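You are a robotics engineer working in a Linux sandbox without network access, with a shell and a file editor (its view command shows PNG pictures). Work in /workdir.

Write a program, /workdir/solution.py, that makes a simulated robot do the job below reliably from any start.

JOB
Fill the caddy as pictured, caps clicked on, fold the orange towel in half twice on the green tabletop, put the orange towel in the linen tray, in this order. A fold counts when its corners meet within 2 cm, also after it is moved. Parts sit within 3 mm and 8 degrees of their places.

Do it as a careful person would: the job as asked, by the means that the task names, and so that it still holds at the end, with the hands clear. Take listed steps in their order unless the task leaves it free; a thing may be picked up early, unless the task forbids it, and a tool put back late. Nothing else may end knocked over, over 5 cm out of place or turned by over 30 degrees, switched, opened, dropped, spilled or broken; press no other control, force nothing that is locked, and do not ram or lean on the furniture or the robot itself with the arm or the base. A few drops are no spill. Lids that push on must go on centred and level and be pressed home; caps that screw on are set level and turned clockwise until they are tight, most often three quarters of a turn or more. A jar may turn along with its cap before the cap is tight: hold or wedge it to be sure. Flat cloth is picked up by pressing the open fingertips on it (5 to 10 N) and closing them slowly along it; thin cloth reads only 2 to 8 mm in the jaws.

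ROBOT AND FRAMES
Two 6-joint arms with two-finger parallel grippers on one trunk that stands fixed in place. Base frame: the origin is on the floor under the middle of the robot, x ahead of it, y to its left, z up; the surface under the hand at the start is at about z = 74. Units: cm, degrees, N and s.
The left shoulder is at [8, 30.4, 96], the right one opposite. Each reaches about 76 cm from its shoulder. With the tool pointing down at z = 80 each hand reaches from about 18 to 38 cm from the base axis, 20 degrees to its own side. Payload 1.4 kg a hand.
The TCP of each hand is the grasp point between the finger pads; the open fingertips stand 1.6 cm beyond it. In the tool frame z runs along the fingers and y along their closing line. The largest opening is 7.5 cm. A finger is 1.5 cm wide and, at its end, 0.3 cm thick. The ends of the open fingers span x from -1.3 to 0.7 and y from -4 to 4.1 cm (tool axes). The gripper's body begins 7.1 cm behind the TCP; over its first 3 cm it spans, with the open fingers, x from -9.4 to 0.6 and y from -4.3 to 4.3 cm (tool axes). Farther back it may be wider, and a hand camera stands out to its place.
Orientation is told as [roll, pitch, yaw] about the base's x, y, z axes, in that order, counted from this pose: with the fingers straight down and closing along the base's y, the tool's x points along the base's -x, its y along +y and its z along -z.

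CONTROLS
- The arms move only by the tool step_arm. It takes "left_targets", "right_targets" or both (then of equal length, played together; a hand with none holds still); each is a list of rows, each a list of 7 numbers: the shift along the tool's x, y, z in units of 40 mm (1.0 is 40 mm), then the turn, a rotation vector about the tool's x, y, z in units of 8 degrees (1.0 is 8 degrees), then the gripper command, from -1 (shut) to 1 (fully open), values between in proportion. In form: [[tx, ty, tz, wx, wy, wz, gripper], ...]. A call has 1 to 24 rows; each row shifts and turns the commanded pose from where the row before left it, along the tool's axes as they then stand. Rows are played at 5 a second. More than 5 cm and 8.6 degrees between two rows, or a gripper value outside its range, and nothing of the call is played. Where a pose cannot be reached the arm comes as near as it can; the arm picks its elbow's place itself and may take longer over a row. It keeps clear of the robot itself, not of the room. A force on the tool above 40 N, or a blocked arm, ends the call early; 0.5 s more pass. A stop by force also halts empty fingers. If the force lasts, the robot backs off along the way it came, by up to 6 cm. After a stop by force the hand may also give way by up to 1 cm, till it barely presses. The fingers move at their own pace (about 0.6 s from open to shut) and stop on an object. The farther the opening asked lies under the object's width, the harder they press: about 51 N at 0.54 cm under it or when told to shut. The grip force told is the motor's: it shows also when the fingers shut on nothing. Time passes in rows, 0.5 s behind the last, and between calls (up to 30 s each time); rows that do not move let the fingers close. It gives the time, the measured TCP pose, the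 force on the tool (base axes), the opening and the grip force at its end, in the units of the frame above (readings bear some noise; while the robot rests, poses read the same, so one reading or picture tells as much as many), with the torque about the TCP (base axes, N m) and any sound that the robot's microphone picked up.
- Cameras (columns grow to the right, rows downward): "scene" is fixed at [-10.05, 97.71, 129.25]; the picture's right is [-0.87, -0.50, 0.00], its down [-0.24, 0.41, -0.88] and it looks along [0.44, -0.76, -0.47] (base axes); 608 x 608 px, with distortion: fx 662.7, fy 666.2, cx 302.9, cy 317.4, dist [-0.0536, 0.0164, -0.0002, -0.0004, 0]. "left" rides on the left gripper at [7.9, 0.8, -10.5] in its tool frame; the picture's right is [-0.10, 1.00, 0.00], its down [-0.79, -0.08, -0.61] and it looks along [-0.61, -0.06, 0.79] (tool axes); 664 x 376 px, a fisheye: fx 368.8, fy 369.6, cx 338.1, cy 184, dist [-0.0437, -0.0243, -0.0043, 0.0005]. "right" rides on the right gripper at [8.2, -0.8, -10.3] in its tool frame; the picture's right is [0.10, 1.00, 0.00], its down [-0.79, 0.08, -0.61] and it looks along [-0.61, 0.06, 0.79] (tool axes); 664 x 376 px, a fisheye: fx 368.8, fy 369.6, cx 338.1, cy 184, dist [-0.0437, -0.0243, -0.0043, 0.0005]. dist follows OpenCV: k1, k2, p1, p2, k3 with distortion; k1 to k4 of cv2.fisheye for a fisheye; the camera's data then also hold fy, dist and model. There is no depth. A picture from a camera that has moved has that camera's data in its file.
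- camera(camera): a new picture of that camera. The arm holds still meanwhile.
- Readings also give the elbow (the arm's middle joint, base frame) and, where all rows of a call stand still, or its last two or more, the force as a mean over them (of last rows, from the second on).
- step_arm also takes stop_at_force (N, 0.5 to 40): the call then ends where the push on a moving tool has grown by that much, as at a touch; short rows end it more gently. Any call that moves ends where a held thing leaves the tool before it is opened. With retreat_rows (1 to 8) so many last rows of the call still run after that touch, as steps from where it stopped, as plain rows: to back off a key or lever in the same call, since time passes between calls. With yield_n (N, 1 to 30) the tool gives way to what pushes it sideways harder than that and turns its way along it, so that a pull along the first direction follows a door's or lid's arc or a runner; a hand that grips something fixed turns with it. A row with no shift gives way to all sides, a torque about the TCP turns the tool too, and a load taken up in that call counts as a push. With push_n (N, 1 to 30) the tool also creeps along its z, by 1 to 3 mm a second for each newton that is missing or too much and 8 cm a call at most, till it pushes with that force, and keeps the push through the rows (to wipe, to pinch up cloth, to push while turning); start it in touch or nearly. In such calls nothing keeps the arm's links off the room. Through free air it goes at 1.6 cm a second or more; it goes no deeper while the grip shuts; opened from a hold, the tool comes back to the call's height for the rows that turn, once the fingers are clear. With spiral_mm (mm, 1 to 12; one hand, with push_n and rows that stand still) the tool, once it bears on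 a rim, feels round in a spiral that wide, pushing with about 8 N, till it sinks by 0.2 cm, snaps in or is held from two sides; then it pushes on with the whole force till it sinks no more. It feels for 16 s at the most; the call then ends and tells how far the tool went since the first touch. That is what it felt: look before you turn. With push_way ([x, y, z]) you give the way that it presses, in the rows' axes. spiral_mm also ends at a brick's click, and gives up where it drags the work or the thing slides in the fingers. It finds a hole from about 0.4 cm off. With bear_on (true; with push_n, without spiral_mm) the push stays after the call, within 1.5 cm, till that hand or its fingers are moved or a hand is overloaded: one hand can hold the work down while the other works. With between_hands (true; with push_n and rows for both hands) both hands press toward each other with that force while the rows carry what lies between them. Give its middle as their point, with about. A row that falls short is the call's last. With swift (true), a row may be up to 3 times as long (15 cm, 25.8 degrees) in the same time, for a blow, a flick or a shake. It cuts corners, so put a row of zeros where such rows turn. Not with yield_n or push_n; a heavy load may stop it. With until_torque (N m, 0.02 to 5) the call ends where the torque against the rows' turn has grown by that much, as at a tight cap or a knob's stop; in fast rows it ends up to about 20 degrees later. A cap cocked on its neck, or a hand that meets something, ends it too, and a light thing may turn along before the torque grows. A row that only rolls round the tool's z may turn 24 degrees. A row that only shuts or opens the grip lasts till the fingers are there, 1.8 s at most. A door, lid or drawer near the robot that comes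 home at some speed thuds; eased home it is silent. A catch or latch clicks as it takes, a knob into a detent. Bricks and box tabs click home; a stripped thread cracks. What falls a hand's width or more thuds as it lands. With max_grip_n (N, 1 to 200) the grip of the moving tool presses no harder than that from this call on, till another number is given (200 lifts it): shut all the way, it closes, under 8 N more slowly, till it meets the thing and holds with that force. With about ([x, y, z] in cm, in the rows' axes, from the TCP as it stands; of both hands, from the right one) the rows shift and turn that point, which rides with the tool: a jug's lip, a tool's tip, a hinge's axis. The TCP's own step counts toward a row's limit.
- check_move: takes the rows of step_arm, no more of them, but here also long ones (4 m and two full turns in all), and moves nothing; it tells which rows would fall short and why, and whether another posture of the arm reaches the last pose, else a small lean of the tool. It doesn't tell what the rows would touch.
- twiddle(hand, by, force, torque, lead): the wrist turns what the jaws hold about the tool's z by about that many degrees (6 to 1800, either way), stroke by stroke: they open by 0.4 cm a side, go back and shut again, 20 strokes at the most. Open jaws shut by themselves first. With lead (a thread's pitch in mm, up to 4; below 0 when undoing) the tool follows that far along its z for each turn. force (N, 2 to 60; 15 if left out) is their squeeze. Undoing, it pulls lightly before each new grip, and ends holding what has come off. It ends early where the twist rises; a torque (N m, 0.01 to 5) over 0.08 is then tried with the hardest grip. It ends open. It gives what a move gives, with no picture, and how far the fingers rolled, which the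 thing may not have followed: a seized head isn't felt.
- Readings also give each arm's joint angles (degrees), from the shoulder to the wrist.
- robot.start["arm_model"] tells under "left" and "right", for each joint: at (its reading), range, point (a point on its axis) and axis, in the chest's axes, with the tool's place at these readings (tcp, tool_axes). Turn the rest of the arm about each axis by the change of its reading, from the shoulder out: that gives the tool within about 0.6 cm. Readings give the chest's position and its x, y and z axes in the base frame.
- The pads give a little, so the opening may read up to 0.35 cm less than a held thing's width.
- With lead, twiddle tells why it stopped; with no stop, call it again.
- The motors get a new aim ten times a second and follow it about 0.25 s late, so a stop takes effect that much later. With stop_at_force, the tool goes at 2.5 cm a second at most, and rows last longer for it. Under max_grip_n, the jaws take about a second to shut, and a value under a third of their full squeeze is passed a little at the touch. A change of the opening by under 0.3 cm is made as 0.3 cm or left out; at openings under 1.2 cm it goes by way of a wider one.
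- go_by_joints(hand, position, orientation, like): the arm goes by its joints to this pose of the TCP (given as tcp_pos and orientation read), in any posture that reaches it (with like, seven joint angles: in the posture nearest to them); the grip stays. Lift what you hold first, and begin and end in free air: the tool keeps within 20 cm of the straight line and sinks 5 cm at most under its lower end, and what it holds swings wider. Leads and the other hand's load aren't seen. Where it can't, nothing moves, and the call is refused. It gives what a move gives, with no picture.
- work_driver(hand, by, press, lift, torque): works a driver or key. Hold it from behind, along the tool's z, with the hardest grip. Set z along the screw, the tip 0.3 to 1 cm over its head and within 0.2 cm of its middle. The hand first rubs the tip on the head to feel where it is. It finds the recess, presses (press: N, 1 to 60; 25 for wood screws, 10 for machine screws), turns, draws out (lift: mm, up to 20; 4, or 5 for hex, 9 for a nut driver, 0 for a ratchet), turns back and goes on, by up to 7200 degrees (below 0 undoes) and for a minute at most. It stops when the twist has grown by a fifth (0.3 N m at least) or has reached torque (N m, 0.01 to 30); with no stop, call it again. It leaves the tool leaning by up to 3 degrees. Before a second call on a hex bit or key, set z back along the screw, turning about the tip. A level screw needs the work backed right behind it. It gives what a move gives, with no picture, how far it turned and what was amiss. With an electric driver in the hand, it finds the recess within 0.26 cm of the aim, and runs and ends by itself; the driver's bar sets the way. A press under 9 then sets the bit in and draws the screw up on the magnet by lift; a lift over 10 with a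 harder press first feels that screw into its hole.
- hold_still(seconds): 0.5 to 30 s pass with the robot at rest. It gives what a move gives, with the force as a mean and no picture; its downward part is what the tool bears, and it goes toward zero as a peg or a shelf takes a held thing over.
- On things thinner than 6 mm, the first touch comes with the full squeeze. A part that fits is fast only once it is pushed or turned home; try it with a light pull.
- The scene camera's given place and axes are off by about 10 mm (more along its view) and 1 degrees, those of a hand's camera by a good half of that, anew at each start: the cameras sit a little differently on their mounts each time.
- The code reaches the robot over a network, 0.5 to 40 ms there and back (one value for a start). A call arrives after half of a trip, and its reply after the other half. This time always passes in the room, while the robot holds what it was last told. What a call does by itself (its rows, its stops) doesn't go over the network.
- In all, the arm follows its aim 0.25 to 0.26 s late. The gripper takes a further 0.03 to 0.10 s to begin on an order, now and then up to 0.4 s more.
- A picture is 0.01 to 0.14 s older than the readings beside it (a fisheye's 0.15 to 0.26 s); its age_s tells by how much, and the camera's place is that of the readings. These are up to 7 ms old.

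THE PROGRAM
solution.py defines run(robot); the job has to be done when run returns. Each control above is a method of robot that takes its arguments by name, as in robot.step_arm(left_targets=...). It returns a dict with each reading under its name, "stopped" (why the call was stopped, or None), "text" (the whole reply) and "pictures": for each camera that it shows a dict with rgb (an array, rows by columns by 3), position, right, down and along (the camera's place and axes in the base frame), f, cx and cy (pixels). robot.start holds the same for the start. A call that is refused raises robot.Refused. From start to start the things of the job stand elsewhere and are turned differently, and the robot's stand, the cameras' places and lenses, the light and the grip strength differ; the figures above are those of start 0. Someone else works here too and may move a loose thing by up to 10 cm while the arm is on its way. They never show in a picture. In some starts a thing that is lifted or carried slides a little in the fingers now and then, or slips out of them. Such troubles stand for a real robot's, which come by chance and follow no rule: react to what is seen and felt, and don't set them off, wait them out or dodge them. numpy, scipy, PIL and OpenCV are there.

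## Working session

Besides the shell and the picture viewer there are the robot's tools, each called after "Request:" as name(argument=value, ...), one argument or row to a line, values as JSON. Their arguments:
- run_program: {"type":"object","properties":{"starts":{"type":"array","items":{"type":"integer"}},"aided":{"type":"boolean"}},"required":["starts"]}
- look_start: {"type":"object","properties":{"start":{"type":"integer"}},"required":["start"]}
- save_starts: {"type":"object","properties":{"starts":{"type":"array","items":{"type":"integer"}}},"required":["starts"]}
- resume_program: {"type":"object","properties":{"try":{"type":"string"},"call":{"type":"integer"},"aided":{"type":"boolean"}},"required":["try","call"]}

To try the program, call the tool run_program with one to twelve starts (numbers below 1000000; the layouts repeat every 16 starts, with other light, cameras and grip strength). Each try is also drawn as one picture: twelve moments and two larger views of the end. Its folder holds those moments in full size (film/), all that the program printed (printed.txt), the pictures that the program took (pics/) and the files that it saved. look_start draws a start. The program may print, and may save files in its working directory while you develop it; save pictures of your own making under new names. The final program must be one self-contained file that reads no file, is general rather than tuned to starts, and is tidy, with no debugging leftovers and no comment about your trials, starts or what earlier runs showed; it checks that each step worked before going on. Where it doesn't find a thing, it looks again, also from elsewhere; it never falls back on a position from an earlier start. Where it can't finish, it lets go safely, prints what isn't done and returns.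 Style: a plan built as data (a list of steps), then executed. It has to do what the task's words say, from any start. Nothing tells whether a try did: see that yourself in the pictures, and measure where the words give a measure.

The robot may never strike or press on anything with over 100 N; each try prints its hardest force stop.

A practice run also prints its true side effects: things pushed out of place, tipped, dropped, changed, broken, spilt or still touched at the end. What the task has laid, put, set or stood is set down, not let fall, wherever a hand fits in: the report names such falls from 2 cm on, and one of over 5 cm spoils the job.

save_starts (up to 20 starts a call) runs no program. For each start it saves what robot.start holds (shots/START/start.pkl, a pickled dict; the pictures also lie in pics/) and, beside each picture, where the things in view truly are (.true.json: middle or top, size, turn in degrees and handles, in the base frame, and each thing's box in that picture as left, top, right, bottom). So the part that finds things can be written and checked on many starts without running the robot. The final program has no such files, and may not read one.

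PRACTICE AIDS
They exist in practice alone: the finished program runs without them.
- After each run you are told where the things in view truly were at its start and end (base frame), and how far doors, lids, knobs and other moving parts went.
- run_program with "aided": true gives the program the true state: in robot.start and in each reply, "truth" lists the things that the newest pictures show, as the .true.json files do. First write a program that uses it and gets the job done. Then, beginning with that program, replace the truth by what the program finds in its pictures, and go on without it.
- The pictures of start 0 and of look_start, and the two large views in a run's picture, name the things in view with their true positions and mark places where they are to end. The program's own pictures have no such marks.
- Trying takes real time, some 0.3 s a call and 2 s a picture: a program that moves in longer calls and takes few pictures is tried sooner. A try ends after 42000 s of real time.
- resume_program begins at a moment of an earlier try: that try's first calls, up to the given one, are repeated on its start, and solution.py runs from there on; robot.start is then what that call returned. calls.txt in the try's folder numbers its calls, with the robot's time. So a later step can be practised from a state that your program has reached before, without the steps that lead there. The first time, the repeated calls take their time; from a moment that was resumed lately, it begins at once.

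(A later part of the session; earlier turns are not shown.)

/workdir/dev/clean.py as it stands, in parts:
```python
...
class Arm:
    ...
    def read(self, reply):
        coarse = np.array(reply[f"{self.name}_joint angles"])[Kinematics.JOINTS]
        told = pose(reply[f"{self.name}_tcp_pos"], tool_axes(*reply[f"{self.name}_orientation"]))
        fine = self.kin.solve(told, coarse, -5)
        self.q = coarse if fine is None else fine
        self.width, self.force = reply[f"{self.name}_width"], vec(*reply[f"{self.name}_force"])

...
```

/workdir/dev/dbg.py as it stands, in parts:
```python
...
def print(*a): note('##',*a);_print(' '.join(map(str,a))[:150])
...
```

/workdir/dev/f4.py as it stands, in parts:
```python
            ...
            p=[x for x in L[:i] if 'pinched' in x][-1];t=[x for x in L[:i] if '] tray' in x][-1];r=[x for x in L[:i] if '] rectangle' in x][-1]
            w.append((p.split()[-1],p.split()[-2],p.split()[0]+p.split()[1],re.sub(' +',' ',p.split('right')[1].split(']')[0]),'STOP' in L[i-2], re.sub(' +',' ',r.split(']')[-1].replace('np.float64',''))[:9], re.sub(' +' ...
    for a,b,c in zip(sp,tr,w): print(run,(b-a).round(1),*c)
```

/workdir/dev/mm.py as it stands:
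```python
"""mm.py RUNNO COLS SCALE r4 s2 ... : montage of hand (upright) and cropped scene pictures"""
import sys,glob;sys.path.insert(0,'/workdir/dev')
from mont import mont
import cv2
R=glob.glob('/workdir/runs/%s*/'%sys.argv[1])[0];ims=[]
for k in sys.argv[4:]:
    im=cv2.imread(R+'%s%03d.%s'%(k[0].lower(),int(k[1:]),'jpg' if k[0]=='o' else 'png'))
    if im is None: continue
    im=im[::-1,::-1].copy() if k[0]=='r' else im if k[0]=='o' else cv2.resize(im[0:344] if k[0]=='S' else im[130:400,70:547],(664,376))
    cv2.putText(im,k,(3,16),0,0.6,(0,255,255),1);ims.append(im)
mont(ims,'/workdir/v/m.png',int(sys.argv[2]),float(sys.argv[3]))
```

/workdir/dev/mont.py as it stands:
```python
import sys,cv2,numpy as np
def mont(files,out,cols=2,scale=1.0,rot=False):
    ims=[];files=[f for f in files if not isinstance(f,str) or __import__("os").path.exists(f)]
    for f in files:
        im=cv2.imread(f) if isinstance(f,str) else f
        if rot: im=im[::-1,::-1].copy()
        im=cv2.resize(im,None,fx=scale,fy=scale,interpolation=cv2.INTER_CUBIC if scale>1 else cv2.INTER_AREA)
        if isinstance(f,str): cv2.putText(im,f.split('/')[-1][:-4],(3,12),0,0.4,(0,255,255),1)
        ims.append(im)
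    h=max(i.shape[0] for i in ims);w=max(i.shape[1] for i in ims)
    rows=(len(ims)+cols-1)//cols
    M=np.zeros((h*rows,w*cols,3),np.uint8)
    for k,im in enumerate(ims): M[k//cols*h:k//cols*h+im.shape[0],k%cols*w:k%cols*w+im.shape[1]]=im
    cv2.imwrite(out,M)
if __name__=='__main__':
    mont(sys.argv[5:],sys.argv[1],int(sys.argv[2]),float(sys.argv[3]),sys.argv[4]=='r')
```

```bash
cd /workdir && python3 - <<'E'
import glob,re,numpy as np,collections
D=collections.defaultdict(list);C=collections.defaultdict(list)
for f in sorted(glob.glob('runs/0[789]*/log.txt')):
    L=open(f).read().splitlines();step=None
    for a,b in zip(L,L[1:]):
        if 'STEP' in a: step=a.split()[-1]
        if ' peck ' in a and (' check ' in b or ' press ' in b):
            D[step].append([float(x) for x in re.findall(r'\[([-\d\. ]+)\]',a)[1].split()])
        if ' check [' in a:
            C[step].append([float(x) for x in re.findall(r'\[([-\d\. ]+)\]',a)[0].split()]+[float(a.split('] ')[2].split()[0])])
np.set_printoptions(precision=2,suppress=True)
for k,v in D.items():
    v=np.array(v);c=np.array(C[k]);print(k,len(v),v.min(0),v.max(0),'check',c.min(0),c.max(0))
E
sed -n 1,400p src/80_towel.py
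```

```text
bottle 102 [-0.35 -0.11  0.12] [0.46 0.13 2.11] check [-0.35 -0.1  -0.09  0.  ] [-0.06  0.12  0.25  2.  ]
cap 98 [-0.06 -0.17 -0.07] [0.43 0.17 0.71] check [-0.3  -0.1  -0.27  0.  ] [0.3  0.37 0.09 2.6 ]
soap 34 [-0.19 -0.09 -0.08] [0.11 0.18 0.41] check [-0.11 -0.02 -0.13  0.1 ] [0.11 0.15 0.1  2.1 ]
brush 34 [-0.38 -0.15 -0.09] [0.14 0.25 0.39] check [-0. -0. -0.  0.] [-0. -0. -0.  0.]
mug 34 [-0.26 -0.05  0.  ] [0.49 0.24 0.55] check [-0.12 -0.08 -0.23  0.2 ] [0.42 0.09 0.11 4.  ]
coin 35 [-0.18 -0.19  0.03] [0.16 0.59 0.73] check [-0.1  -0.27 -0.07  0.3 ] [0.12 0.11 0.12 6.1 ]
# ---------------------------------------------------------------- folding the towel

LENGTH, BREADTH, MEETING = 49.5, 30.0, 1.95
TRAY_WALL = 10.35

# How far inside the edge a corner and a folded end are pinched, and how far they reach beyond the fingers when let go.
CORNER_DEPTH, CORNER_INSET, CORNER_FLAP = 3.8, 1.5, 3.8
END_DEPTH, END_FLAP = 5.5, 5.35
TIP_DEPTHS, SPINE_DEPTHS = (3.6, 4.5, 6.0), (4.8, 4.2, 5.5)

# The widths between which the jaws hold a whole loop of one layer, and the flap of one that has slipped or is held back.
FULL_LOOP, SHORT_FLAP = (0.35, 0.58), 2.7

# Jaws that stand wider than this on the folded towel hold a pleat, which would pull out and shift the layers.
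FOUR_LAYERS = 1.08

# The second fold pushes the inner layer out at the end that is moved. The first fold lays it back by about half of that,
# and a little askew, since the cloth then springs round.
ALLOWANCE, SKEW = 1.7, 0.3

# The hands' ways, as distances and heights: along a lane, over the folding bench, and from the tray's middle.
TRAILING = [(0.3, 38), (0, 59), (0, 54), (0.35, 45), (0.65, 31), (1, 9)]
DOWN_AND_BACK = [(17, 26.8), (7, 22.8), (-1, 16.5), (-3, 12.5), (1, 10), (6, 7)]
INTO_TRAY = [(-16.5, 7.5), (-8.5, 9), (-1.5, 11), (3.5, 12), (7.5, 9), (10.5, 6), (13.2, 3)]
OUT_OF_TRAY = [(4, -10, 48), (2, 18, 42), (5, 16, 24), (8, 10, 4)]

OVERVIEW = {"left": [(30, 22, 98, 0, -70), (42, 8, 96, -10, 0), (25, 2, 96, 0, -20), (22, 24, 98, 5, 0)],
            "right": [(32, -8, 96, -5, 50), (38, -2, 93, -12, 30), (28, -30, 100, 5, -20), (32, -45, 95, 10, 0),
                      (24, -18, 98, 5, 20), (44, -24, 97, -15, 0), (30, -50, 100, 0, -35), (27, -42, 100, 8, 0)]}

# An end of the folded towel: its frame (a quarter of the towel's breadth from the crease, with x pointing out of the cloth),
# its breadth, and how far inside its corner the edge of an upper layer lies.
End = namedtuple("End", "frame breadth step")

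# The long edge of the lower half: its corner on each hand's side, and how far the cloth there bulges over the middle line.
Edge = namedtuple("Edge", "corners bulges")


class Folder:
    """Spreads the towel with both hands, folds it twice and lays it in the tray."""

    def __init__(self, rig, scene):
        self.rig, self.scene, self.hands = rig, scene, Hands(rig, scene)
        self.arms = self.left, self.right = rig.arms
        self.spreading = self.folding = self.lanes = self.middle = self.tray_was = None
        self.span, self.taken = 0.0, {arm: None for arm in self.arms}
        self.fresh_starts = self.poor_folds = 0

    # ---- looking

    def survey(self):
        """Find the tray, the towel and the room to work in."""
        scene, seen = self.scene, []
        for arm in self.arms:
            for count, place in enumerate(OVERVIEW[arm.name]):
                if (count < 6 or not scene.tray.found) and arm.reaches(station(*place)):
                    self.rig.travel(arm, station(*place), 93.0, WIDEST)
                    view = scene.look(arm)
                    seen.append(Silhouette(view))
                    scene.update(view.copy())
            self.hands.stand_by(arm)
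        self.middle = Footprint(seen).middle
        self.find_benches()

    def find_benches(self):
        scene, room = self.scene, self.scene.room(self.scene.things["coin holder"])
        self.spreading, self.folding = (find_bench(self.rig, room, patch) for patch in (SPREADING, FOLDING))
        self.lanes = {arm.name: find_lane(arm, room) for arm in self.arms}
        note("benches", [(T[:2, 3], round(bearing(T[:3, 0])), round(room(apply(T, covered(p))).min(), 1)) for T, p in ((self.spreading, SPREADING), (self.folding, FOLDING))], self.middle, scene.tray.spot)

    def needed(self):
        """Points of the table that the towel will pass over."""
        heap = self.middle + 9 * np.array([heading(way) for way in range(0, 360, 30)])
        lanes = [np.linspace(*lane, 15) for lane in self.lanes.values()]
        return np.vstack([heap, *lanes, apply(self.spreading, covered(SPREADING)), apply(self.folding, covered(FOLDING))])

    def look(self, arm):
        return Silhouette(self.scene.look(arm))

    def view(self, arm, point, yaw, height=CRUISE):
        self.rig.travel(arm, vantage(self.scene, arm, level(point), height, 0, yaw), min(height, CRUISE), WIDEST)
        return self.look(arm)

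    def footprint(self):
        """Look at the towel from several sides."""
        seen = []
        for arm, yaws in ((self.right, (10, 75)), (self.left, (-65,))):
            self.hands.stand_by(self.hands.other(arm))
            for yaw in yaws:
                seen.append(self.view(arm, self.middle, yaw, 94.0))
                self.middle = Footprint(seen).middle
        return Footprint(seen)

    def find_folded(self, length):
        """The frame of the folded towel, with x towards its open side. It has to be a rectangle of some length."""
        self.hands.stand_by(self.left)
        seen = []
        for yaw in (0, 35, -25):
            seen.append(self.view(self.right, self.middle - 3 * heading(yaw), yaw, 89 + length / 5))
            middle, along, size, filled = Footprint(seen).rectangle()
            note("rectangle", middle, along, size, filled)
            self.middle = middle
            if abs(size[0] - length - 0.5) < 3.5 and abs(size[1] - BREADTH / 2 - 1.5) < 3.5 and filled > 0.8:
                return on_table(*middle[:2], wrap(bearing(along) + 90, 180))
        raise Undone("the towel does not lie folded")

    # ---- holding

    def corner_pinch(self, arm, corner, edge):
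        """The pinch that takes a corner over its first or second edge."""
        along = corner.edges[edge]
        into = (1 - 2 * edge) * cross(UP, along)
        point = corner.point + CORNER_DEPTH * into + CORNER_INSET * along
        return self.hands.plan(arm, point, -into, CORNER_DEPTH + 1.2, [bearing(along)] if edge == (arm is self.right) else None, 0)

    def take_corner(self, arm, corner):
        """Pinch up a corner after a close look, if possible over the edge that runs towards the other hand."""
        best = int(arm is self.right)
        for edge in (best, 1 - best):
            pinch = self.corner_pinch(arm, corner, edge)
            if pinch is not None:
                self.hands.hover(arm, pinch, 2.5)
                corner = self.look(arm).corner_near(corner.point, 2.0, 0.9) or corner
                self.taken[arm] = corner if edge == best else None
                if self.hands.pinch(arm, self.corner_pinch(arm, corner, edge) or pinch):
                    return True
        return False

    def take_tip(self, arm, tip, out):
        """Pinch up as little as will hold of a part of the towel that sticks out some way. Returns whether the hand has it."""
        self.taken[arm] = None
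        for depth in TIP_DEPTHS:
            pinch = self.hands.plan(arm, tip - depth * out, out, depth + 1.2, pitch=-5)
            if pinch is None:
                break
            self.hands.hover(arm, pinch, 4.0)
            border = self.look(arm).border()
            border = border[np.linalg.norm(border - tip, axis=1) < 5]
            if len(border) == 0:
                raise Trouble("the towel has been moved")
            tip = border[border @ out > (border @ out).max() - 0.3].mean(axis=0)
            if self.hands.pinch(arm, self.hands.plan(arm, tip - depth * out, out, depth + 1.2, pitch=-5) or pinch):
                return True
        return False

    def take_end(self, arm, footprint, way):
        """Pinch the towel up where it reaches farthest some way."""
        room = self.scene.room()
        ends = [end for end in footprint.ends_towards(way) if room(end[None])[0] > 1.5]
        if not any(self.take_tip(arm, end, unit(footprint.outward(end) + way)) for end in ends[:8]):
            raise Trouble(f"the {arm.name} hand gets no hold of the towel")

    def held(self, bench, ahead, height, slack=0.0):
        """Both hands' poses with the towel between them, over a bench. They lean back from what stands beyond it."""
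        poses = {}
        for arm in self.arms:
            tip = apply(bench, (ahead, arm.side * (self.span - slack) / 2, height))
            yaw = bearing(bench[:3, 0]) - (90 * arm.side if self.taken[arm] else 0)
            upright = hand_at(tip, within_twist(arm, tip, yaw))
            leaning = (leant(upright, -bench[:3, 1], lean) for lean in range(0, 40, 5))
            poses[arm] = next((T for T in leaning if clearance(self.scene, T, 5.0) > 0.5), upright)
        return poses

    def carry(self, stages, step=2.5, **options):
        self.hands.steer({arm: [stage[arm] for stage in stages] for arm in stages[0]}, step, **options)
        if not all(map(self.hands.holds, stages[0])):
            raise Trouble("the towel has left the fingers")

    def between_hands(self):
        return norm(tip_of(self.left) - tip_of(self.right))

    def stretch(self):
        """Lift the towel and draw the hands apart until it holds them back."""
        self.span = max(self.between_hands(), 24.0)
        self.carry([{arm: shifted(arm.pose(), 10 * UP) for arm in self.arms}, self.held(self.spreading, 2, 34)])
        while self.span - self.between_hands() < 1.2 and self.span < 60:
            self.span += 2.5
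            self.carry([self.held(self.spreading, 2, 34)], rest=1)
        note("span", self.span, self.between_hands())
        self.span = self.between_hands() + 0.5

    def recover(self):
        """Leave the hands empty and high. What they hold is lowered onto the table first."""
        for arm in self.arms:
            if arm.adrift:
                self.rig.rise(arm, arm.pose()[2, 3] + 3)
        holding = [arm for arm in self.arms if self.hands.holds(arm)]
        try:
            if len(holding) == 1:
                self.hands.stand_by(self.hands.other(holding[0]))
            if any(tip_of(arm)[2] > TABLE_Z + 5 for arm in holding):
                self.span, height = min(self.between_hands(), 30.0), tip_of(holding[0])[2] - TABLE_Z
                stages = self.held(self.spreading, -2, max(height, 15)), self.held(self.spreading, 12, 4)
                self.hands.steer({arm: [stage[arm] for stage in stages] for arm in holding})
        finally:
            self.rig.set_jaws(self.arms, 5.0, rest=3)
            for arm in self.arms:
                self.rig.rise(arm, CRUISE)

    # ---- spreading

    def trail(self, arm):
        """Let the towel hang from one hand, so that it untwists, and draw it out on the table, lowest corner first."""
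        (start, end), stages = self.lanes[arm.name], []
        self.hands.stand_by(self.hands.other(arm))
        for share, height in TRAILING:
            tip = start + share * (end - start) + height * UP
            stages.append({arm: hand_at(tip, within_twist(arm, tip, -45 * arm.side))})
        lifted = {arm: shifted(arm.pose(), 14 * UP + 0.4 * (self.middle - level(tip_of(arm))))}
        self.carry([lifted, *stages[:2]], 3.0, rest=12)
        shot("one hand")
        self.carry(stages[2:], 2.0, rest=1)
        self.middle = (start + end) / 2
        tell("trailed")

    def lay_out(self, hang):
        """Draw the hanging towel down onto the table, so that its free corners trail and lie flat."""
        bench, narrower = self.spreading, max(1.5, self.span - 40)
        self.carry([self.held(bench, -12, hang + 4, 1.5)], rest=6)
        shot("hang")
        self.carry([self.held(bench, -12, hang + 2, 1.5), self.held(bench, 6, hang - 4, 1.5),
                    self.held(bench, 15, hang - 12, 1 + narrower / 3), self.held(bench, 15, 4, narrower)], 2.0, rest=1)
        shot("laid")

    def release(self, arm):
        self.rig.set_jaws([arm], 5.0, rest=3)
        self.hands.steer({arm: [shifted(arm.pose(), 11 * UP)]}, opening=WIDEST)

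    def trailing_corner(self, arm):
        """A plain corner that points back on a hand's side of the bench, or None."""
        bench = self.spreading
        for ahead, aside in ((-5, 20), (5, 15)):
            expected = apply(bench, (ahead, arm.side * aside, 0))
            self.rig.travel(arm, vantage(self.scene, arm, expected, CRUISE, 0, -30 * arm.side), 88.0, WIDEST)
            corner = self.look(arm).corner_near(expected, 13.0, 1.1, lambda c: inward(c) @ bench[:3, 0] > -0.1)
            if corner:
                return corner
        return None

    def take_tail(self, arm, start, end):
        """Take the tail of the towel, which lies drawn out from one point towards another."""
        seen = [self.view(arm, start + share * (end - start), -yaw * arm.side) for share, yaw in ((0.35, 50), (0.2, 20))]
        self.take_end(arm, Footprint(seen), unit(start - end))

    def change_over(self, arm, clear=9.0, beyond=0.0):
        """Let go, and take the corner that trails on the hand's side, if it lies clear and far enough from the other hand."""
        self.release(arm)
        corner = self.trailing_corner(arm)
        if corner is None or corner.clear < clear or norm(corner.point - tip_of(self.hands.other(arm))) < beyond:
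            return False
        return self.take_corner(arm, corner)

    def has_long_edge(self):
        """Whether the hands hold one layer each, taken at the two ends of a long edge that lay flat."""
        left, right = self.taken[self.left], self.taken[self.right]
        if left is None or right is None or max(arm.width for arm in self.arms) > FULL_LOOP[1]:
            return False
        edge = right.point - left.point
        plain = max(left.flaw, right.flaw) < 0.62 and min(left.clear, right.clear) > 8
        straight = min(left.edges[0] @ unit(edge), -right.edges[1] @ unit(edge)) > 0.9
        return plain and straight and abs(norm(edge) - LENGTH) < 2.5 and abs(self.span + 1.7 - LENGTH) < 2.5

    def take_first(self):
        """Take the lying towel by its left end. If that has to be done again and again, take it at other places too."""
        footprint, turn = self.footprint(), (0, 0, -70, 0, 60)[self.fresh_starts % 5]
        left_end, right_end = sorted(footprint.ends(), key=lambda end: -end[1])
        self.fresh_starts += 1
        self.hands.stand_by(self.right)
        self.rig.travel(self.left, vantage(self.scene, self.left, left_end, 86.0, 0, -50), 88.0, WIDEST)
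        corner = self.look(self.left).corner_near(left_end, 5.0, 1.2)
        if turn or corner is None or not self.take_corner(self.left, corner):
            self.take_end(self.left, footprint, turn_z(turn) @ unit(unit(left_end - right_end) + vec(0, 0.3, 0)))

    def spread(self):
        """Get the two corners of a long edge into the hands.

        The lowest point of a hanging towel is a corner, so taking it in turns leads to a diagonal. When that is
        laid out, the other corners trail on two flaps, and changing over to the upper one gives a long edge.
        From then on both hands change over, which turns the towel over each time, until they have a good hold
        of an edge that lay flat.
        """
        older, poor_holds = self.right, itertools.count(1)
        self.take_first()
        for _ in range(20):
            if not all(map(self.hands.holds, self.arms)):
                older = next(filter(self.hands.holds, self.arms))
                self.trail(older)
                self.take_tail(self.hands.other(older), *self.lanes[older.name])
            self.middle = apply(self.spreading, (8, 0, 0))
            self.stretch()
            if self.has_long_edge() and (min(arm.width for arm in self.arms) > FULL_LOOP[0] or next(poor_holds) > 2):
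                return
            diagonal = self.span > LENGTH + 1.5
            self.lay_out(22.0 if diagonal else 25.0)
            if diagonal:
                if not self.change_over(self.right, 17.0):
                    self.take_tail(self.right, *apply(self.spreading, [(18, -29, 0), (6, 5, 0)]))
                    self.change_over(self.left)
            elif self.span < LENGTH - 8:
                self.release(older)
            elif self.change_over(older):
                self.change_over(self.hands.other(older), beyond=LENGTH - 7)
        raise Trouble("the towel will not spread")

    # ---- the first fold

    def over(self, edge, short, height, slack=0.0):
        """The pinches from which the held edge would fall some way short of the edge on the table."""
        middle, along = sum(edge.corners.values()) / 2, unit(edge.corners[self.left] - edge.corners[self.right])
        out, pinches = cross(along, UP), {}
        for arm in self.arms:
            flap = CORNER_FLAP if short or (arm.width > FULL_LOOP[0] and edge.bulges[arm] < 0.3) else SHORT_FLAP
            aside = (self.span - slack) / 2 * along + SKEW * out
            point = middle - (flap + short) * out + ALLOWANCE * along + arm.side * aside + height * UP
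            pinches[arm] = Pinch(point, out, 6.0, within_twist(arm, point, bearing(-arm.side * along)), 0, 0)
        return pinches

    def carry_to(self, pinches, step):
        self.carry([{arm: Hands.pinching(pinch, 0.0) for arm, pinch in pinches.items()}], step, rest=2)

    def overhangs(self, arm, shown, corners):
        """How far the cloth on a hand's side reaches beyond the lower half: over the middle line, and over the edge."""
        along = unit(corners[self.hands.other(arm)] - corners[arm])
        inside, out = np.array([along, arm.side * cross(UP, along)]) @ (shown.border() - corners[arm]).T
        sides = -out[(np.abs(inside - 4.8) < 1.2) & (out < -8)] - BREADTH / 2, out[(np.abs(inside - 3) < 1.2) & (out > -5)]
        note("overhangs", arm.name, [(len(side), round(float(np.median(side)), 2)) for side in sides if len(side)])
        return [np.median(side) if len(side) else 0.0 for side in sides]

    def find_edge(self, expected, within):
        """The long edge that lies on the table with its corners near two points, or None."""
        seen = {arm: self.look(arm) for arm in self.arms}
        corners = {arm: seen[arm].corner_near(expected[arm], within, 0.95) for arm in self.arms}
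        if None in corners.values() or abs(norm(corners[self.left].point - corners[self.right].point) - LENGTH) > 2.5:
            return None
        corners = {arm: corner.point for arm, corner in corners.items()}
        return Edge(corners, {arm: self.overhangs(arm, seen[arm], corners)[0] for arm in self.arms})

    def lay_lower_half(self):
        """Lay the lower half of the hanging towel on the table, towards the robot. Returns its long edge."""
        bench = self.folding
        self.middle = apply(bench, (BREADTH / 4, 0, 0))
        for sink in (0.0, 0.8, -0.8):
            self.carry([self.held(bench, 17, BREADTH)], hinged=True, rest=6)
            shot("hang")
            self.carry([self.held(bench, ahead, height - sink) for ahead, height in DOWN_AND_BACK], 1.5, hinged=True, rest=2)
            shot("back")
            edge = self.find_edge({arm: apply(bench, (BREADTH / 2, arm.side * LENGTH / 2, 0)) for arm in self.arms}, 6.0)
            if edge:
                return edge
            self.carry([self.held(bench, 6, 20)], hinged=True)
        raise Undone("the towel's corners do not lie flat")

    def judge(self, *excesses):
        """Reject a fold that exceeds one of its limits. After two poor folds the limits slowly widen."""
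        if max(excesses) > 0.1 * max(0, self.poor_folds - 1):
            self.poor_folds += 1
            raise Undone("the towel's edges do not meet")

    def fold_lengthwise(self):
        """Bring the held edge onto the other long edge."""
        if not all(map(self.hands.holds, self.arms)):
            raise Undone("the towel is not in the hands")
        edge = self.lay_lower_half()
        self.carry_to(self.over(edge, 2.0, 3.5), 1.0)
        edge = self.find_edge(edge.corners, 2.0) or edge
        pinches = self.over(edge, 0.0, 1.9, 0.8 * (self.span - self.between_hands()))
        self.carry_to(pinches, 0.7)
        tell("there")
        self.hands.let_go(pinches)
        shot("folded")
        self.hands.steer({arm: [shifted(arm.pose(), 3 * UP + 3 * pinch.out)] for arm, pinch in pinches.items()}, rest=2)
        sides = [self.overhangs(arm, self.look(arm), edge.corners) for arm in self.arms]
        self.judge(*(max(bulge - 1.6, beyond - 1.6) for bulge, beyond in sides))

    # ---- the second fold

    def yaw_at(self, end):
        """The way to the open side of the folded towel, from the frame of an end."""
        return bearing(end[:3, 1] * (end[:3, 1] @ self.folding[:3, 0]))

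    def astride(self, end, out, height, yaw=None):
        """The hand over the middle line of the folded towel, closing along it."""
        return hand_at(apply(end, (out, 0, height)), self.yaw_at(end) if yaw is None else yaw)

    def find_end(self, guess, within, layers=2, breadth=None):
        """An end of the folded towel near a guess at its frame, or None. With the breadth given, the crease need not show."""
        shown, side = Silhouette(self.scene.look(self.right), layers * CLOTH), np.sign(guess[:3, 1] @ self.folding[:3, 0])
        (x, y, _), (seam_x, seam_y, _) = ((apply(inverse(guess), points) * (1, side, 1) + (0, BREADTH / 4, 0)).T
                                          for points in (shown.border(), shown.seams()))
        across, near = x[(np.abs(x) < within) & (np.abs(y - 9) < 4.5)], np.abs(x + 4) < 2.5
        open_side = y[near & (np.abs(y - BREADTH / 2 - 0.5) < within + 1)]
        crease = y[near & (np.abs(y) < within)] if breadth is None else open_side - breadth
        note("end", guess[:2, 3], [(len(v), np.percentile(v, (10, 50, 90))) for v in (across, open_side, crease) if len(v)])
        if min(len(across), len(open_side), len(crease)) < 8:
            return None
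        across, open_side, crease = map(np.median, (across, open_side, crease))
        depths = np.minimum(across - seam_x, open_side - seam_y)[(seam_y > open_side - 3.3) & (seam_x > -15)]
        note("breadth", round(open_side - crease, 2), "step", round(depths.max(initial=0), 1))
        return End(guess @ pose((across, side * crease, 0)), open_side - crease, depths.max(initial=0))
```

```bash
cd /workdir && sed -n 400,570p src/80_towel.py; cat src/70_cloth.py
```

```text
    def inspect_end(self, guess, layers):
        """Find an end of the folded towel, and see that its edges meet."""
        for back in (6.5, 10):
            above = shifted(self.astride(guess, -2.5, 9), -back * heading(self.yaw_at(guess)))
            self.rig.travel(self.right, leant_out(self.right, above, hinged=True), 86.0, WIDEST)
            end = self.find_end(guess, 3.5, layers)
            if end:
                self.judge(abs(end.breadth - BREADTH / 2 - 0.2) - 1.4, end.step - 2.5)
                return end
        raise Trouble("the towel has been moved")

    def take_middle_of(self, guess, layers, depth):
        """Look at an end of the folded towel and pinch it up. Returns where it was."""
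        arm, end = self.right, self.inspect_end(guess, layers).frame
        pinches = (self.hands.plan(arm, apply(end, (-depth, 0, 0)), end[:3, 0], opening, [self.yaw_at(end)], 0, layers)
                   for opening in (WIDEST, 7.0, 6.5, 6.1))
        pinch = next(filter(None, pinches), None)
        if pinch is None:
            raise Undone("the hand has no room beside the towel")
        self.hands.steer({arm: [shifted(Hands.pinching(pinch, pinch.opening), 3.5 * UP)]}, opening=pinch.opening, rest=1)
        if not self.hands.pinch(arm, pinch):
            raise Trouble("the fingers missed the towel")
        return end

    def fold_across(self):
        """Lay the right end of the strip on its left end, crease on crease."""
        arm, strip = self.right, self.find_folded(LENGTH)
        goal, breadth, _ = self.inspect_end(strip @ pose((0, LENGTH / 2, 0), turn_z(90)), 2)
        end = self.take_middle_of(strip @ pose((0, -LENGTH / 2, 0), turn_z(-90)), 2, END_DEPTH)
        self.carry([{arm: self.astride(end, *stage)} for stage in ((-10, 9), (-20, 16), (-31, 16.5))], 1.2, rest=2)
        for within, stages in ((4.0, [(-11, 12)]), (1.5, [(-7, 7), (-END_FLAP, 3.2)])):
            moved = self.find_end(goal, within, 2, breadth)
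            goal = moved.frame @ pose((0, -0.2, 0)) if moved else goal
            self.carry([{arm: self.astride(goal, *stage)} for stage in stages], 1.1, rest=2)
            tell("on the way")
        self.hands.let_go({arm: Pinch(apply(goal, (-END_FLAP, 0, 3.0)), goal[:3, 0], 6.5, self.yaw_at(goal), 0, 0)})
        self.middle = apply(goal, (-LENGTH / 4, 0, 0))
        tell("across")
        pats = [self.astride(goal @ pose((0, aside, 0)), -2.2, height) for aside in (0, -5.5) for height in (6, 0.8, 0.8, 6)]
        self.rig.set_jaws([arm], 0.0, rest=2)
        self.hands.steer({arm: pats}, 1.0)
        shot("patted")

    def inspect_corners(self, arm, corner, yaw):
        """Look at the four corners from straight above, and see that they meet. The yaw is the way to the open side."""
        guess, gaps = pose(corner, turn_z(yaw)), []
        turns = [tool_axes(0, 21 - 2.5 * back, way) for back in (0, 4) for way in (-90, -120, -60, 90, -105, 60, -75, 120)]
        ray = vec(-math.sin(math.radians(21)), 0, math.cos(math.radians(21)))
        places = (pose(apply(guess, (-0.5, -0.5, 0)) - R @ (21.5 * ray + arm.mount[:3, 3]), R) for R in turns)
        self.hands.stand_by(self.hands.other(arm))
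        for place in itertools.islice((T for T in places if arm.reaches(T) and clearance(self.scene, T, WIDEST) > 1.5), 2):
            self.rig.travel(arm, place, 88.0, WIDEST)
            gaps.append(corner_gap(self.scene.look(arm), guess))
            note("stack", arm.name, 0, guess[:2, 3], round(yaw, 1), tool_angles(place[:3, :3]), gaps)
        if not gaps:
            raise Trouble("the hand finds no place to look at the corners from")
        self.judge(min(gaps) - MEETING)

    def check_on_table(self):
        stack = self.find_folded(LENGTH / 2)
        end = self.inspect_end(stack @ pose((0, LENGTH / 4, 0), turn_z(90)), 3.4)
        self.inspect_corners(self.left, apply(end.frame, (0, BREADTH / 4 - end.breadth, 1.6)), self.yaw_at(end.frame))

    # ---- into the tray

    def find_tray(self):
        arm, tray = self.right, self.scene.tray
        for turn in (0, 40, -40):
            middle = tray.pose()[:3, 3] if tray.found else vec(46, -45, TABLE_Z)
            self.rig.travel(arm, vantage(self.scene, arm, middle, 94.0, -10, facing(arm, middle) + turn), 93.0, WIDEST)
            if self.scene.find(self.scene.look(arm), tray, 14.0):
                return on_table(*tray.spot[:2], wrap(tray.spot[2] + 45, 180) - 45)
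        raise Trouble("the tray is not to be found")

    def wall_grips(self, places):
        """The hand's poses on a long wall of the tray, for as many of the tray's places in a row as one grip will reach."""
        ways = ((hand_at(apply(T, (0, side * TRAY_WALL, 2.0)), bearing(T[:3, 0]), 0, pitch) for T in places)
                for side in (1, -1) for pitch in range(0, -41, -5))
        return max((list(itertools.takewhile(lambda T: self.right.reaches(T, shifted(T, 4 * UP)), way)) for way in ways), key=len)

    def slide_tray(self, goal):
        """Take the tray by a long wall and slide it to a place. Returns where it then is."""
        arm = self.right
        for _ in range(5):
            tray = self.find_tray()
            note("tray", tray[:2, 3], bearing(tray[:3, 0]), goal[:2, 3], bearing(goal[:3, 0]), TRUTH.get("linen tray", {}).get("centre"))
            gap = difference(goal, tray)
            if norm(gap[:3]) < 1.5 and abs(gap[5]) < 0.07:
                return tray
            places = [blend(tray, goal, share) for share in np.linspace(0, 1, 1 + steps_between(tray, goal, 1.2))]
            way = self.wall_grips(places)
            if len(way) < 2:
                break
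            self.rig.travel(arm, way[0], 86.0, 3.5)
            self.rig.set_jaws([arm], 0.0, rest=4, max_grip_n=20)
            note("tray wall", arm.width, len(way), len(places))
            self.rig.play({arm: arm.along([shifted(T, 0.2 * UP) for T in way])}, rest=2)
            reached = places[len(way) - 1]
            self.scene.forget(self.scene.tray, (*reached[:2, 3], bearing(reached[:3, 0])), 0.5, 3.0)
            self.rig.set_jaws([arm], 2.0, rest=3)
            self.rig.rise(arm, 86.0)
        raise Trouble("the tray does not move")

    def make_room(self):
        """Slide the tray away to the right if it is near the towel's way."""
        tray = self.find_tray()
        self.tray_was = tray if self.tray_was is None else self.tray_was
        if TRAY[0].gap(apply(inverse(tray), self.needed())).min() < 5:
            room, wall = self.scene.room(self.scene.tray), apply(self.tray_was, lattice((-12, 12), (-TRAY_WALL,) * 2, (0, 0), 3))
            shift = next((far for far in (9, 7, 5) if np.median(room(wall - (0, far, 0))) > 0), 3)
            self.slide_tray(shifted(self.tray_was, (0, -shift, 0)))
            self.view(self.right, apply(self.tray_was, (0, TRAY_WALL, 0)), 0, 96.0)
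            self.find_benches()

    def put_back(self):
        if self.tray_was is not None:
            self.slide_tray(self.tray_was)

    def put_in_tray(self):
        """Turn the tray's end to the towel and draw the towel in over the rim, so that it never hangs and its layers stay put."""
        arm = self.right
        spine = self.find_folded(LENGTH / 2) @ pose((0, -LENGTH / 4, 0), turn_z(-90))
        tray = self.slide_tray(spine @ pose((22, 0, 0)))
        for depth in SPINE_DEPTHS:
            if self.hands.holds(arm):
                self.hands.let_go({arm: Pinch(tip_of(arm), spine[:3, 0], 6.0, self.yaw_at(spine), 0, 2)})
                tell("regrip")
            spine = self.take_middle_of(spine, 3.4, depth)
            if arm.width < FOUR_LAYERS:
                break
        tell("spine")
        self.carry([{arm: self.astride(tray, out - depth, height)} for out, height in INTO_TRAY], 1.0, rest=1)
        self.hands.let_go({arm: Pinch(apply(tray, (INTO_TRAY[-1][0] - depth, 0, 2.4)), tray[:3, 0], 5.5, self.yaw_at(tray), 0, 2)})
        shot("in tray")
        self.middle = tray[:3, 3]
        self.scene.tray.colours |= 1 << ORANGE

    def take_out(self, tray):
        """Lift the towel out of the tray by its top layer, and put it back on the table."""
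        arm = self.right
        pinch = Pinch(apply(tray, (-8, 0, 2.6)), tray[:3, 0], WIDEST, self.yaw_at(tray), 0, 0)
        self.rig.travel(arm, shifted(Hands.pinching(pinch, WIDEST), 3 * UP), 86.0, WIDEST)
        if not self.hands.pinch(arm, pinch):
            raise Trouble("the fingers missed the towel")
        tips = [apply(tray, (-8, 0, 30)), *apply(self.folding, OUT_OF_TRAY)]
        self.middle = level(tips[-2])
        self.hands.steer({arm: [hand_at(tip, facing(arm, tip)) for tip in tips]}, 2.0, rest=2)
        self.release(arm)
        shot("taken out")

    def check_in_tray(self):
        """See that the towel lies inside the tray and is still folded. If not, take it out to fold it anew."""
        tray = self.find_tray()
        lying = apply(inverse(tray), Footprint([self.view(self.right, tray[:3, 3], 0, 96.0)]).points)
        note("lying", lying.min(axis=0), lying.max(axis=0))
        try:
            if (np.abs(lying[:, :2]) < (17.5, 12.5)).all(axis=1).mean() < 0.95:
                raise Undone("the towel hangs over the tray's rim")
            self.inspect_corners(self.right, apply(tray, (-13, 6.9, 2)), self.yaw_at(tray))
        except Undone:
            self.take_out(tray)
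            raise
# ---------------------------------------------------------------- the towel in pictures

CLOTH = 0.5
PACE = 0.15

# A corner of the towel's outline: its point, the ways of its two edges (the cloth lies anticlockwise from
# the first), how far it is from being a sharp meeting of straight edges, and how far from it other cloth lies on top.
Corner = namedtuple("Corner", "point edges flaw clear")


def inward(corner):
    return unit(corner.edges[0] + corner.edges[1])


def line_through(points):
    """The middle, direction and scatter of points that lie along a line."""
    middle = points.mean(axis=0)
    _, spread, axes = np.linalg.svd(points - middle, full_matrices=False)
    return middle, axes[0] * np.sign(axes[0] @ (points[-1] - points[0])), spread[1] / math.sqrt(len(points))


def meeting(a, along_a, b, along_b):
    return a + along_a * cross(b - a, along_b)[2] / (cross(along_a, along_b)[2] or 1e-9)


class Silhouette:
    """The towel's outline in a picture, laid on the table: evenly spaced points, anticlockwise from above."""

    def __init__(self, view, thick=CLOTH):
        self.view = view
        core = cv2.morphologyEx((view.labels == ORANGE).astype(np.uint8), cv2.MORPH_OPEN, np.ones((5, 5), np.uint8))
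        rim = (cv2.dilate(core, np.ones((11, 11), np.uint8)) > 0) & (view.ruddy > 0.27) & (view.labels != UNSEEN)
        self.mask, self.loops = np.zeros(core.shape, np.uint8), []
        for contour in cv2.findContours(rim.astype(np.uint8), cv2.RETR_EXTERNAL, cv2.CHAIN_APPROX_NONE)[0]:
            if cv2.contourArea(contour) > 250:
                self.trace(contour, thick)

    def trace(self, contour, thick):
        view, pixels = self.view, contour[:, 0].astype(float)
        smooth = ndimage.gaussian_filter1d(pixels, 2.0, axis=0, mode="wrap")
        normals = unit(np.roll(smooth, -1, axis=0) - np.roll(smooth, 1, axis=0))[:, ::-1] * (-1, 1)
        pixels = ndimage.gaussian_filter1d(pixels, 0.8, axis=0, mode="wrap") + 0.3 * normals
        foot = view.on_level(pixels, TABLE_Z)
        if np.median(foot[:, 0]) > 85 or np.median(np.abs(foot[:, 1])) > 75:
            return
        cv2.fillPoly(self.mask, [contour], 1)
        beyond = np.array([view.labels_at(pixels + reach * normals) for reach in (3, 6, 9)])
        free = (beyond != UNSEEN).all(axis=0) & view.showing(1 << TABLE | 1 << DARK, beyond).any(axis=0)
        ground = view.on_level(smooth, TABLE_Z)
        out = cross(np.roll(ground, -1, axis=0) - np.roll(ground, 1, axis=0), UP[None])
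        turned_away = np.einsum("ij,ij->i", out, foot - view.eye) > 0
        points = view.on_level(pixels, TABLE_Z + thick * ndimage.uniform_filter1d(turned_away * 1.0, 3, mode="wrap"))
        points[:, 2] = TABLE_Z
        run = np.r_[0, np.cumsum(np.minimum(np.linalg.norm(np.diff(points, axis=0), axis=1), 3.0))]
        even = np.arange(0, run[-1], PACE)
        self.loops.append((np.column_stack([np.interp(even, run, axis) for axis in points.T]), np.interp(even, run, free) > 0.99))

    def border(self):
        """The points at which the towel meets the bare table."""
        return np.vstack([np.zeros((0, 3))] + [points[free] for points, free in self.loops])

    def covers(self, points):
        """For points on the table: 1 where the towel shows, 0 where something else does, nan where nothing does."""
        pixels = self.view.project(points)
        shown = self.view.sample(self.mask, pixels.reshape(1, -1, 2)).reshape(pixels.shape[:-1])
        return np.where(self.view.labels_at(pixels) == UNSEEN, np.nan, shown)

    def seams(self):
        """The points at which an edge of the cloth lies on other cloth. It shows as a thin dark line."""
        light = np.log(cv2.GaussianBlur(self.view.rgb[..., :2].sum(axis=2), (0, 0), 1.0) + 8)
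        dark = cv2.morphologyEx(light, cv2.MORPH_BLACKHAT, cv2.getStructuringElement(cv2.MORPH_ELLIPSE, (11, 11))) > 0.07
        inner = cv2.erode(self.mask * (self.view.labels == ORANGE), np.ones((9, 9), np.uint8))
        lines, _ = ndimage.label(dark * inner)
        rows, columns = np.nonzero((lines > 0) & (np.bincount(lines.ravel())[lines] > 40))
        points, border = self.view.on_level(np.c_[columns, rows][::4], TABLE_Z + CLOTH), self.border()
        return points[cdist(points, border).min(axis=1, initial=99) > 1.2]

    def corners(self, reach=3.0):
        """Where two straight edges meet at about a right angle."""
        found, far, seams = [], round(reach / PACE), self.seams()
        for points, free in self.loops:
            if len(points) < 4 * far:
                continue
            ahead, behind = (unit(np.roll(points, -k, axis=0) - points) for k in (far // 2, -far // 2))
            bend = np.degrees(np.arctan2(cross(ahead, behind)[:, 2], np.einsum("ij,ij->i", ahead, behind))) % 360
            for i in np.flatnonzero((bend == ndimage.minimum_filter1d(bend, far, mode="wrap")) & (bend < 135)):
                sides = [np.arange(i + 3 * way, i + far * way, way) % len(points) for way in (1, -1)]
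                sides = [side[:np.argmin(np.r_[free[side], False])] for side in sides]
                if min(map(len, sides)) > 0.45 * far and free[i]:
                    (a, first, rough_a), (b, second, rough_b) = (line_through(points[side]) for side in sides)
                    point, angle = meeting(a, first, b, second), (bearing(second) - bearing(first)) % 360
                    blunt = np.linalg.norm(points[np.arange(i - 4, i + 5) % len(points)] - point, axis=1).min()
                    flaw = blunt + 4 * (rough_a + rough_b) + abs(angle - 90) / 60
                    found.append(Corner(point, np.array([first, second]), flaw, cdist([point], seams).min(initial=99)))
        return found

    def corner_near(self, point, within, flaw, fits=lambda corner: True):
        """The plainest corner near a point, or None."""
        corners = self.corners()
        note("corners", self.view.arm.name, point[:2], [(c.point[:2].round(1).tolist(), round(float(c.flaw), 2), round(bearing(inward(c))), round(c.clear)) for c in corners if c.flaw < 1.5 and norm(c.point - level(point)) < within + 4])
        corners = [c for c in corners if c.flaw < flaw and norm(c.point - level(point)) < within and fits(c)]
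        return min(corners, key=lambda c: c.flaw + 0.3 * norm(c.point - level(point)) / within, default=None)


def corner_gap(view, guess):
    """How far the top layer's corner lies from those that show under it, seen from straight above.

    The guess at the corners' place has x and y pointing out of the cloth. Where there is no corner, the gap is endless.
    """
    grid = np.arange(-8, 4, 0.08)
    x, y = np.meshgrid(grid, grid)
    pixels = view.project(apply(guess, np.stack([x, y, 0 * x], axis=-1)))
    seen = ndimage.binary_erosion(view.labels_at(pixels) != UNSEEN, iterations=4, border_value=1)
    cloth = ndimage.binary_opening(seen & (view.sample(view.ruddy, pixels) > 0.4), iterations=2)
    light = np.log(view.sample(view.rgb, pixels) + 40)

    def edges(axis, least):
        order = np.eye(3, dtype=int)[axis]
        slope = np.linalg.norm(ndimage.gaussian_filter(light, (3, 3, 0) - 1.5 * order, order), axis=2)
        return seen & (slope > max(least, 4 * np.median(slope[cloth]))) & (slope == ndimage.maximum_filter1d(slope, 9, axis))

    ends, sides = np.where(cloth, y, -99).max(axis=0), np.where(cloth, x, -99).max(axis=1)
    if min(ends.max(), sides.max()) < -3.5:
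        return math.inf
    side = np.median(sides[np.abs(grid - ends.max() + 3) < 1])
    columns = np.abs(grid - side + 1.3) < 0.7
    if not columns.any():
        return math.inf
    end = np.median(ends[columns])
    top_end = np.median(np.where(edges(0, 0.016) & (y > end - 4), y, end).min(axis=0)[columns])
    top_side = np.median(np.where(edges(1, 0.03) & (x > side - 3), x, side).min(axis=1)[np.abs(grid - top_end + 0.8) < 0.4])
    rows = (grid > top_end - 0.5) & (grid < end - 0.3)
    return np.hypot(sides[rows] - top_side, grid[rows] + 0.3 - top_end).max(initial=0)


class Footprint:
    """The part of the table that the towel covers, as far as several pictures agree on it."""

    GRID = lattice((10, 85), (-70, 35), (TABLE_Z + 0.3,) * 2, 0.5).reshape(211, 151, 3)

    def __init__(self, silhouettes):
        votes = np.array([silhouette.covers(self.GRID) for silhouette in silhouettes])
        parts, count = ndimage.label(ndimage.binary_opening((votes == 1).any(axis=0) & ~(votes == 0).any(axis=0)))
        self.mask = parts == 1 + np.argmax(np.bincount(parts.ravel(), minlength=2)[1:])
        self.points = self.GRID[self.mask] * (1, 1, 0) + TABLE_Z * UP
        self.area = 0.25 * len(self.points)
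        if self.area < 60:
            raise Trouble("the towel does not show")
        self.middle = self.points.mean(axis=0)

    def ends(self):
        """The two points that lie farthest apart."""
        hull = self.points[ConvexHull(self.points[:, :2]).vertices]
        return hull[list(np.unravel_index(cdist(hull, hull).argmax(), (len(hull),) * 2))]

    def rectangle(self):
        """The smallest rectangle around it: its middle, the way and the lengths of its sides, and how well it is filled."""
        corners = np.pad(cv2.boxPoints(cv2.minAreaRect(self.points[:, :2].astype(np.float32))), ((0, 0), (0, 1))).astype(float)
        long, short = sorted((corners[1] - corners[0], corners[2] - corners[1]), key=norm, reverse=True)
        size = norm(long) + 0.3, norm(short) + 0.3
        return level(corners.mean(axis=0)), unit(long), size, self.area / (size[0] * size[1])

    def ends_towards(self, way):
        """Points of the outline, a few centimetres apart, from the one that lies farthest some way."""
        rim, ends = self.GRID[self.mask & ~ndimage.binary_erosion(self.mask)], []
        for point in rim[np.argsort(-rim @ way)]:
            if (point - self.middle) @ way > 0 and all(norm(point - end) > 2.5 for end in ends):
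                ends.append(level(point))
        return ends

    def outward(self, point):
        """The way out of the towel at a point of its outline."""
        return unit(level(point) - self.points[np.linalg.norm(self.points - level(point), axis=1) < 7].mean(axis=0))
```

```bash
cd /workdir && for r in runs/09[1-3]_*; do echo "$r $(awk '/patted/{f=1} /STEP spread/{f=0} f' $r/log.txt | grep -E "breadth|##|stack" | sed -E 's/.*breadth ([0-9.]+) step ([0-9.]+)/\1,\2/; s/.*stack (.).*\] (\[[^]]*\])$/\1\2/; s/np.float64//g; s/.*##/##/' | sed -E 's/([0-9]\.[0-9][0-9])[0-9]+/\1/g' | cut -c1-30| tr '\n' ' ')"; done; python3 dev/mm.py 093_start93 2 1 r153 r152
```

```text
runs/091_start108 15.26,1.4 15.74,0.0 ## left: [] 
runs/091_start85 16.02,0.0 16.35,0.0 ## left: [] 
runs/091_start87 15.06,0.0 15.52,0.0 ## left: [] 
runs/091_start88 14.63,0.0 15.65,0.0 ## left: [] 
runs/092_start80 
runs/092_start81 16.0,0.0   [205 c901] stack left 4 [40.   [206 c903] stack left 8 [40.   [207 c905] stack left 0 [40. 15.66,0.0   [214 c936] stack right 4 [54   [215 c938] stack right 8 [54   [216 c940] stack right 0 [54 ## see that it lies folded: fo 16.56,0.0 ## fold the towel again: the t 15.95,0.0   [370 c1789] stack left 4 [44   [371 c1791] stack left 8 [44   [372 c1793] stack left 0 [44 15.71,0.0   [378 c1822] stack right 4 [    [379 c1824] stack right 8 [    [380 c1826] stack right 0 [  ## left: [] 
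runs/092_start82 16.03,0.0   [289 c1357] stack left 4 [45   [290 c1359] stack left 8 [45   [291 c1361] stack left 0 [45 15.62,0.0   [297 c1391] stack right 4 [    [298 c1393] stack right 8 [    [299 c1395] stack right 0 [  ## see that it lies folded: fo 14.87,0.0   [350 c1672] stack left 4 [44   [351 c1674] stack left 8 [44   [352 c1676] stack left 0 [44 15.0,0.0   [358 c1706] stack right 4 [    [359 c1708] stack right 8 [    [360 c1710] stack right 0 [  ## left: [] 
runs/092_start83 15.3,0.0   [240 c994] stack left 4 [47.   [241 c996] stack left 8 [47.   [242 c998] stack left 0 [47. 15.64,0.0   [248 c1028] stack right 4 [    [249 c1030] stack right 8 [    [250 c1032] stack right 0 [  ## see that it lies folded: fo 15.49,0.0   [314 c1399] stack left 4 [46   [315 c1401] stack left 8 [46   [316 c1403] stack left 0 [46 15.89,0.0   [322 c1433] stack right 4 [    [323 c1435] stack right 8 [    [324 c1437] stack right 0 [  ## left: [] 
runs/092_start86 15.13,1.1   [129 c436] stack left 4 [48.   [130 c438] stack left 8 [48.   [131 c440] stack left 0 [48. 15.51,0.0   [137 c470] stack right 4 [ 4   [138 c472] stack right 8 [ 4   [139 c474] stack right 0 [ 4 ## see that it lies folded: fo 14.84,0.0   [265 c1205] stack left 4 [48   [266 c1207] stack left 8 [48   [267 c1209] stack left 0 [48 15.84,0.0   [273 c1239] stack right 4 [    [274 c1241] stack right 8 [    [275 c1243] stack right 0 [  ## left: [] 
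runs/092_start90 15.77,1.4   [129 c428] stack left 4 [49.   [130 c430] stack left 8 [49.   [131 c432] stack left 0 [49. 16.0,0.0   [137 c462] stack right 4 [ 5   [138 c464] stack right 8 [ 5   [139 c466] stack right 0 [ 5 ## see that it lies folded: fo 16.65,1.3 ## fold the towel again: the t 15.89,0.0   [409 c1945] stack left 4 [48   [410 c1947] stack left 8 [48   [411 c1949] stack left 0 [48 15.66,0.0   [417 c1979] stack right 4 [    [418 c1981] stack right 8 [    [419 c1983] stack right 0 [  ## left: [] 
runs/093_start84 15.43,1.0 l[(1.12)] l[(1.12), (1.10)] 15.83,0.0 r[(1.51)] r[(1.51), (1.67)] ## left: [] 
runs/093_start89 14.54,0.0 l[(0.52)] l[(0.52), (0.89)] 15.67,0.0 r[(1.95)] r[(1.95), (1.59)] ## left: [] 
runs/093_start91 14.9,1.5 l[(1.70)] l[(1.70), (1.67)] 15.95,0.0 15.51,0.0 r[(1.42)] r[(1.42), (1.58)] ## left: [] 
runs/093_start93 16.69,0.0 ## see that its corners meet:  16.34,0.0 l[(1.02)] l[(1.02), (1.14)] 16.17,0.0 r[(1.50)] r[(1.50), (1.58)] ## left: [] 
runs/093_start94 15.53,0.0 l[(1.18)] l[(1.18), (1.18)] 15.98,0.0 r[(1.18)] r[(1.18), (1.34)] ## left: [] 
runs/093_start95 15.52,0.0 l[(0.70)] l[(0.70), (0.71)] 16.33,0.0 r[(1.42)] r[(1.42), (1.34)] ## left: [] 
```

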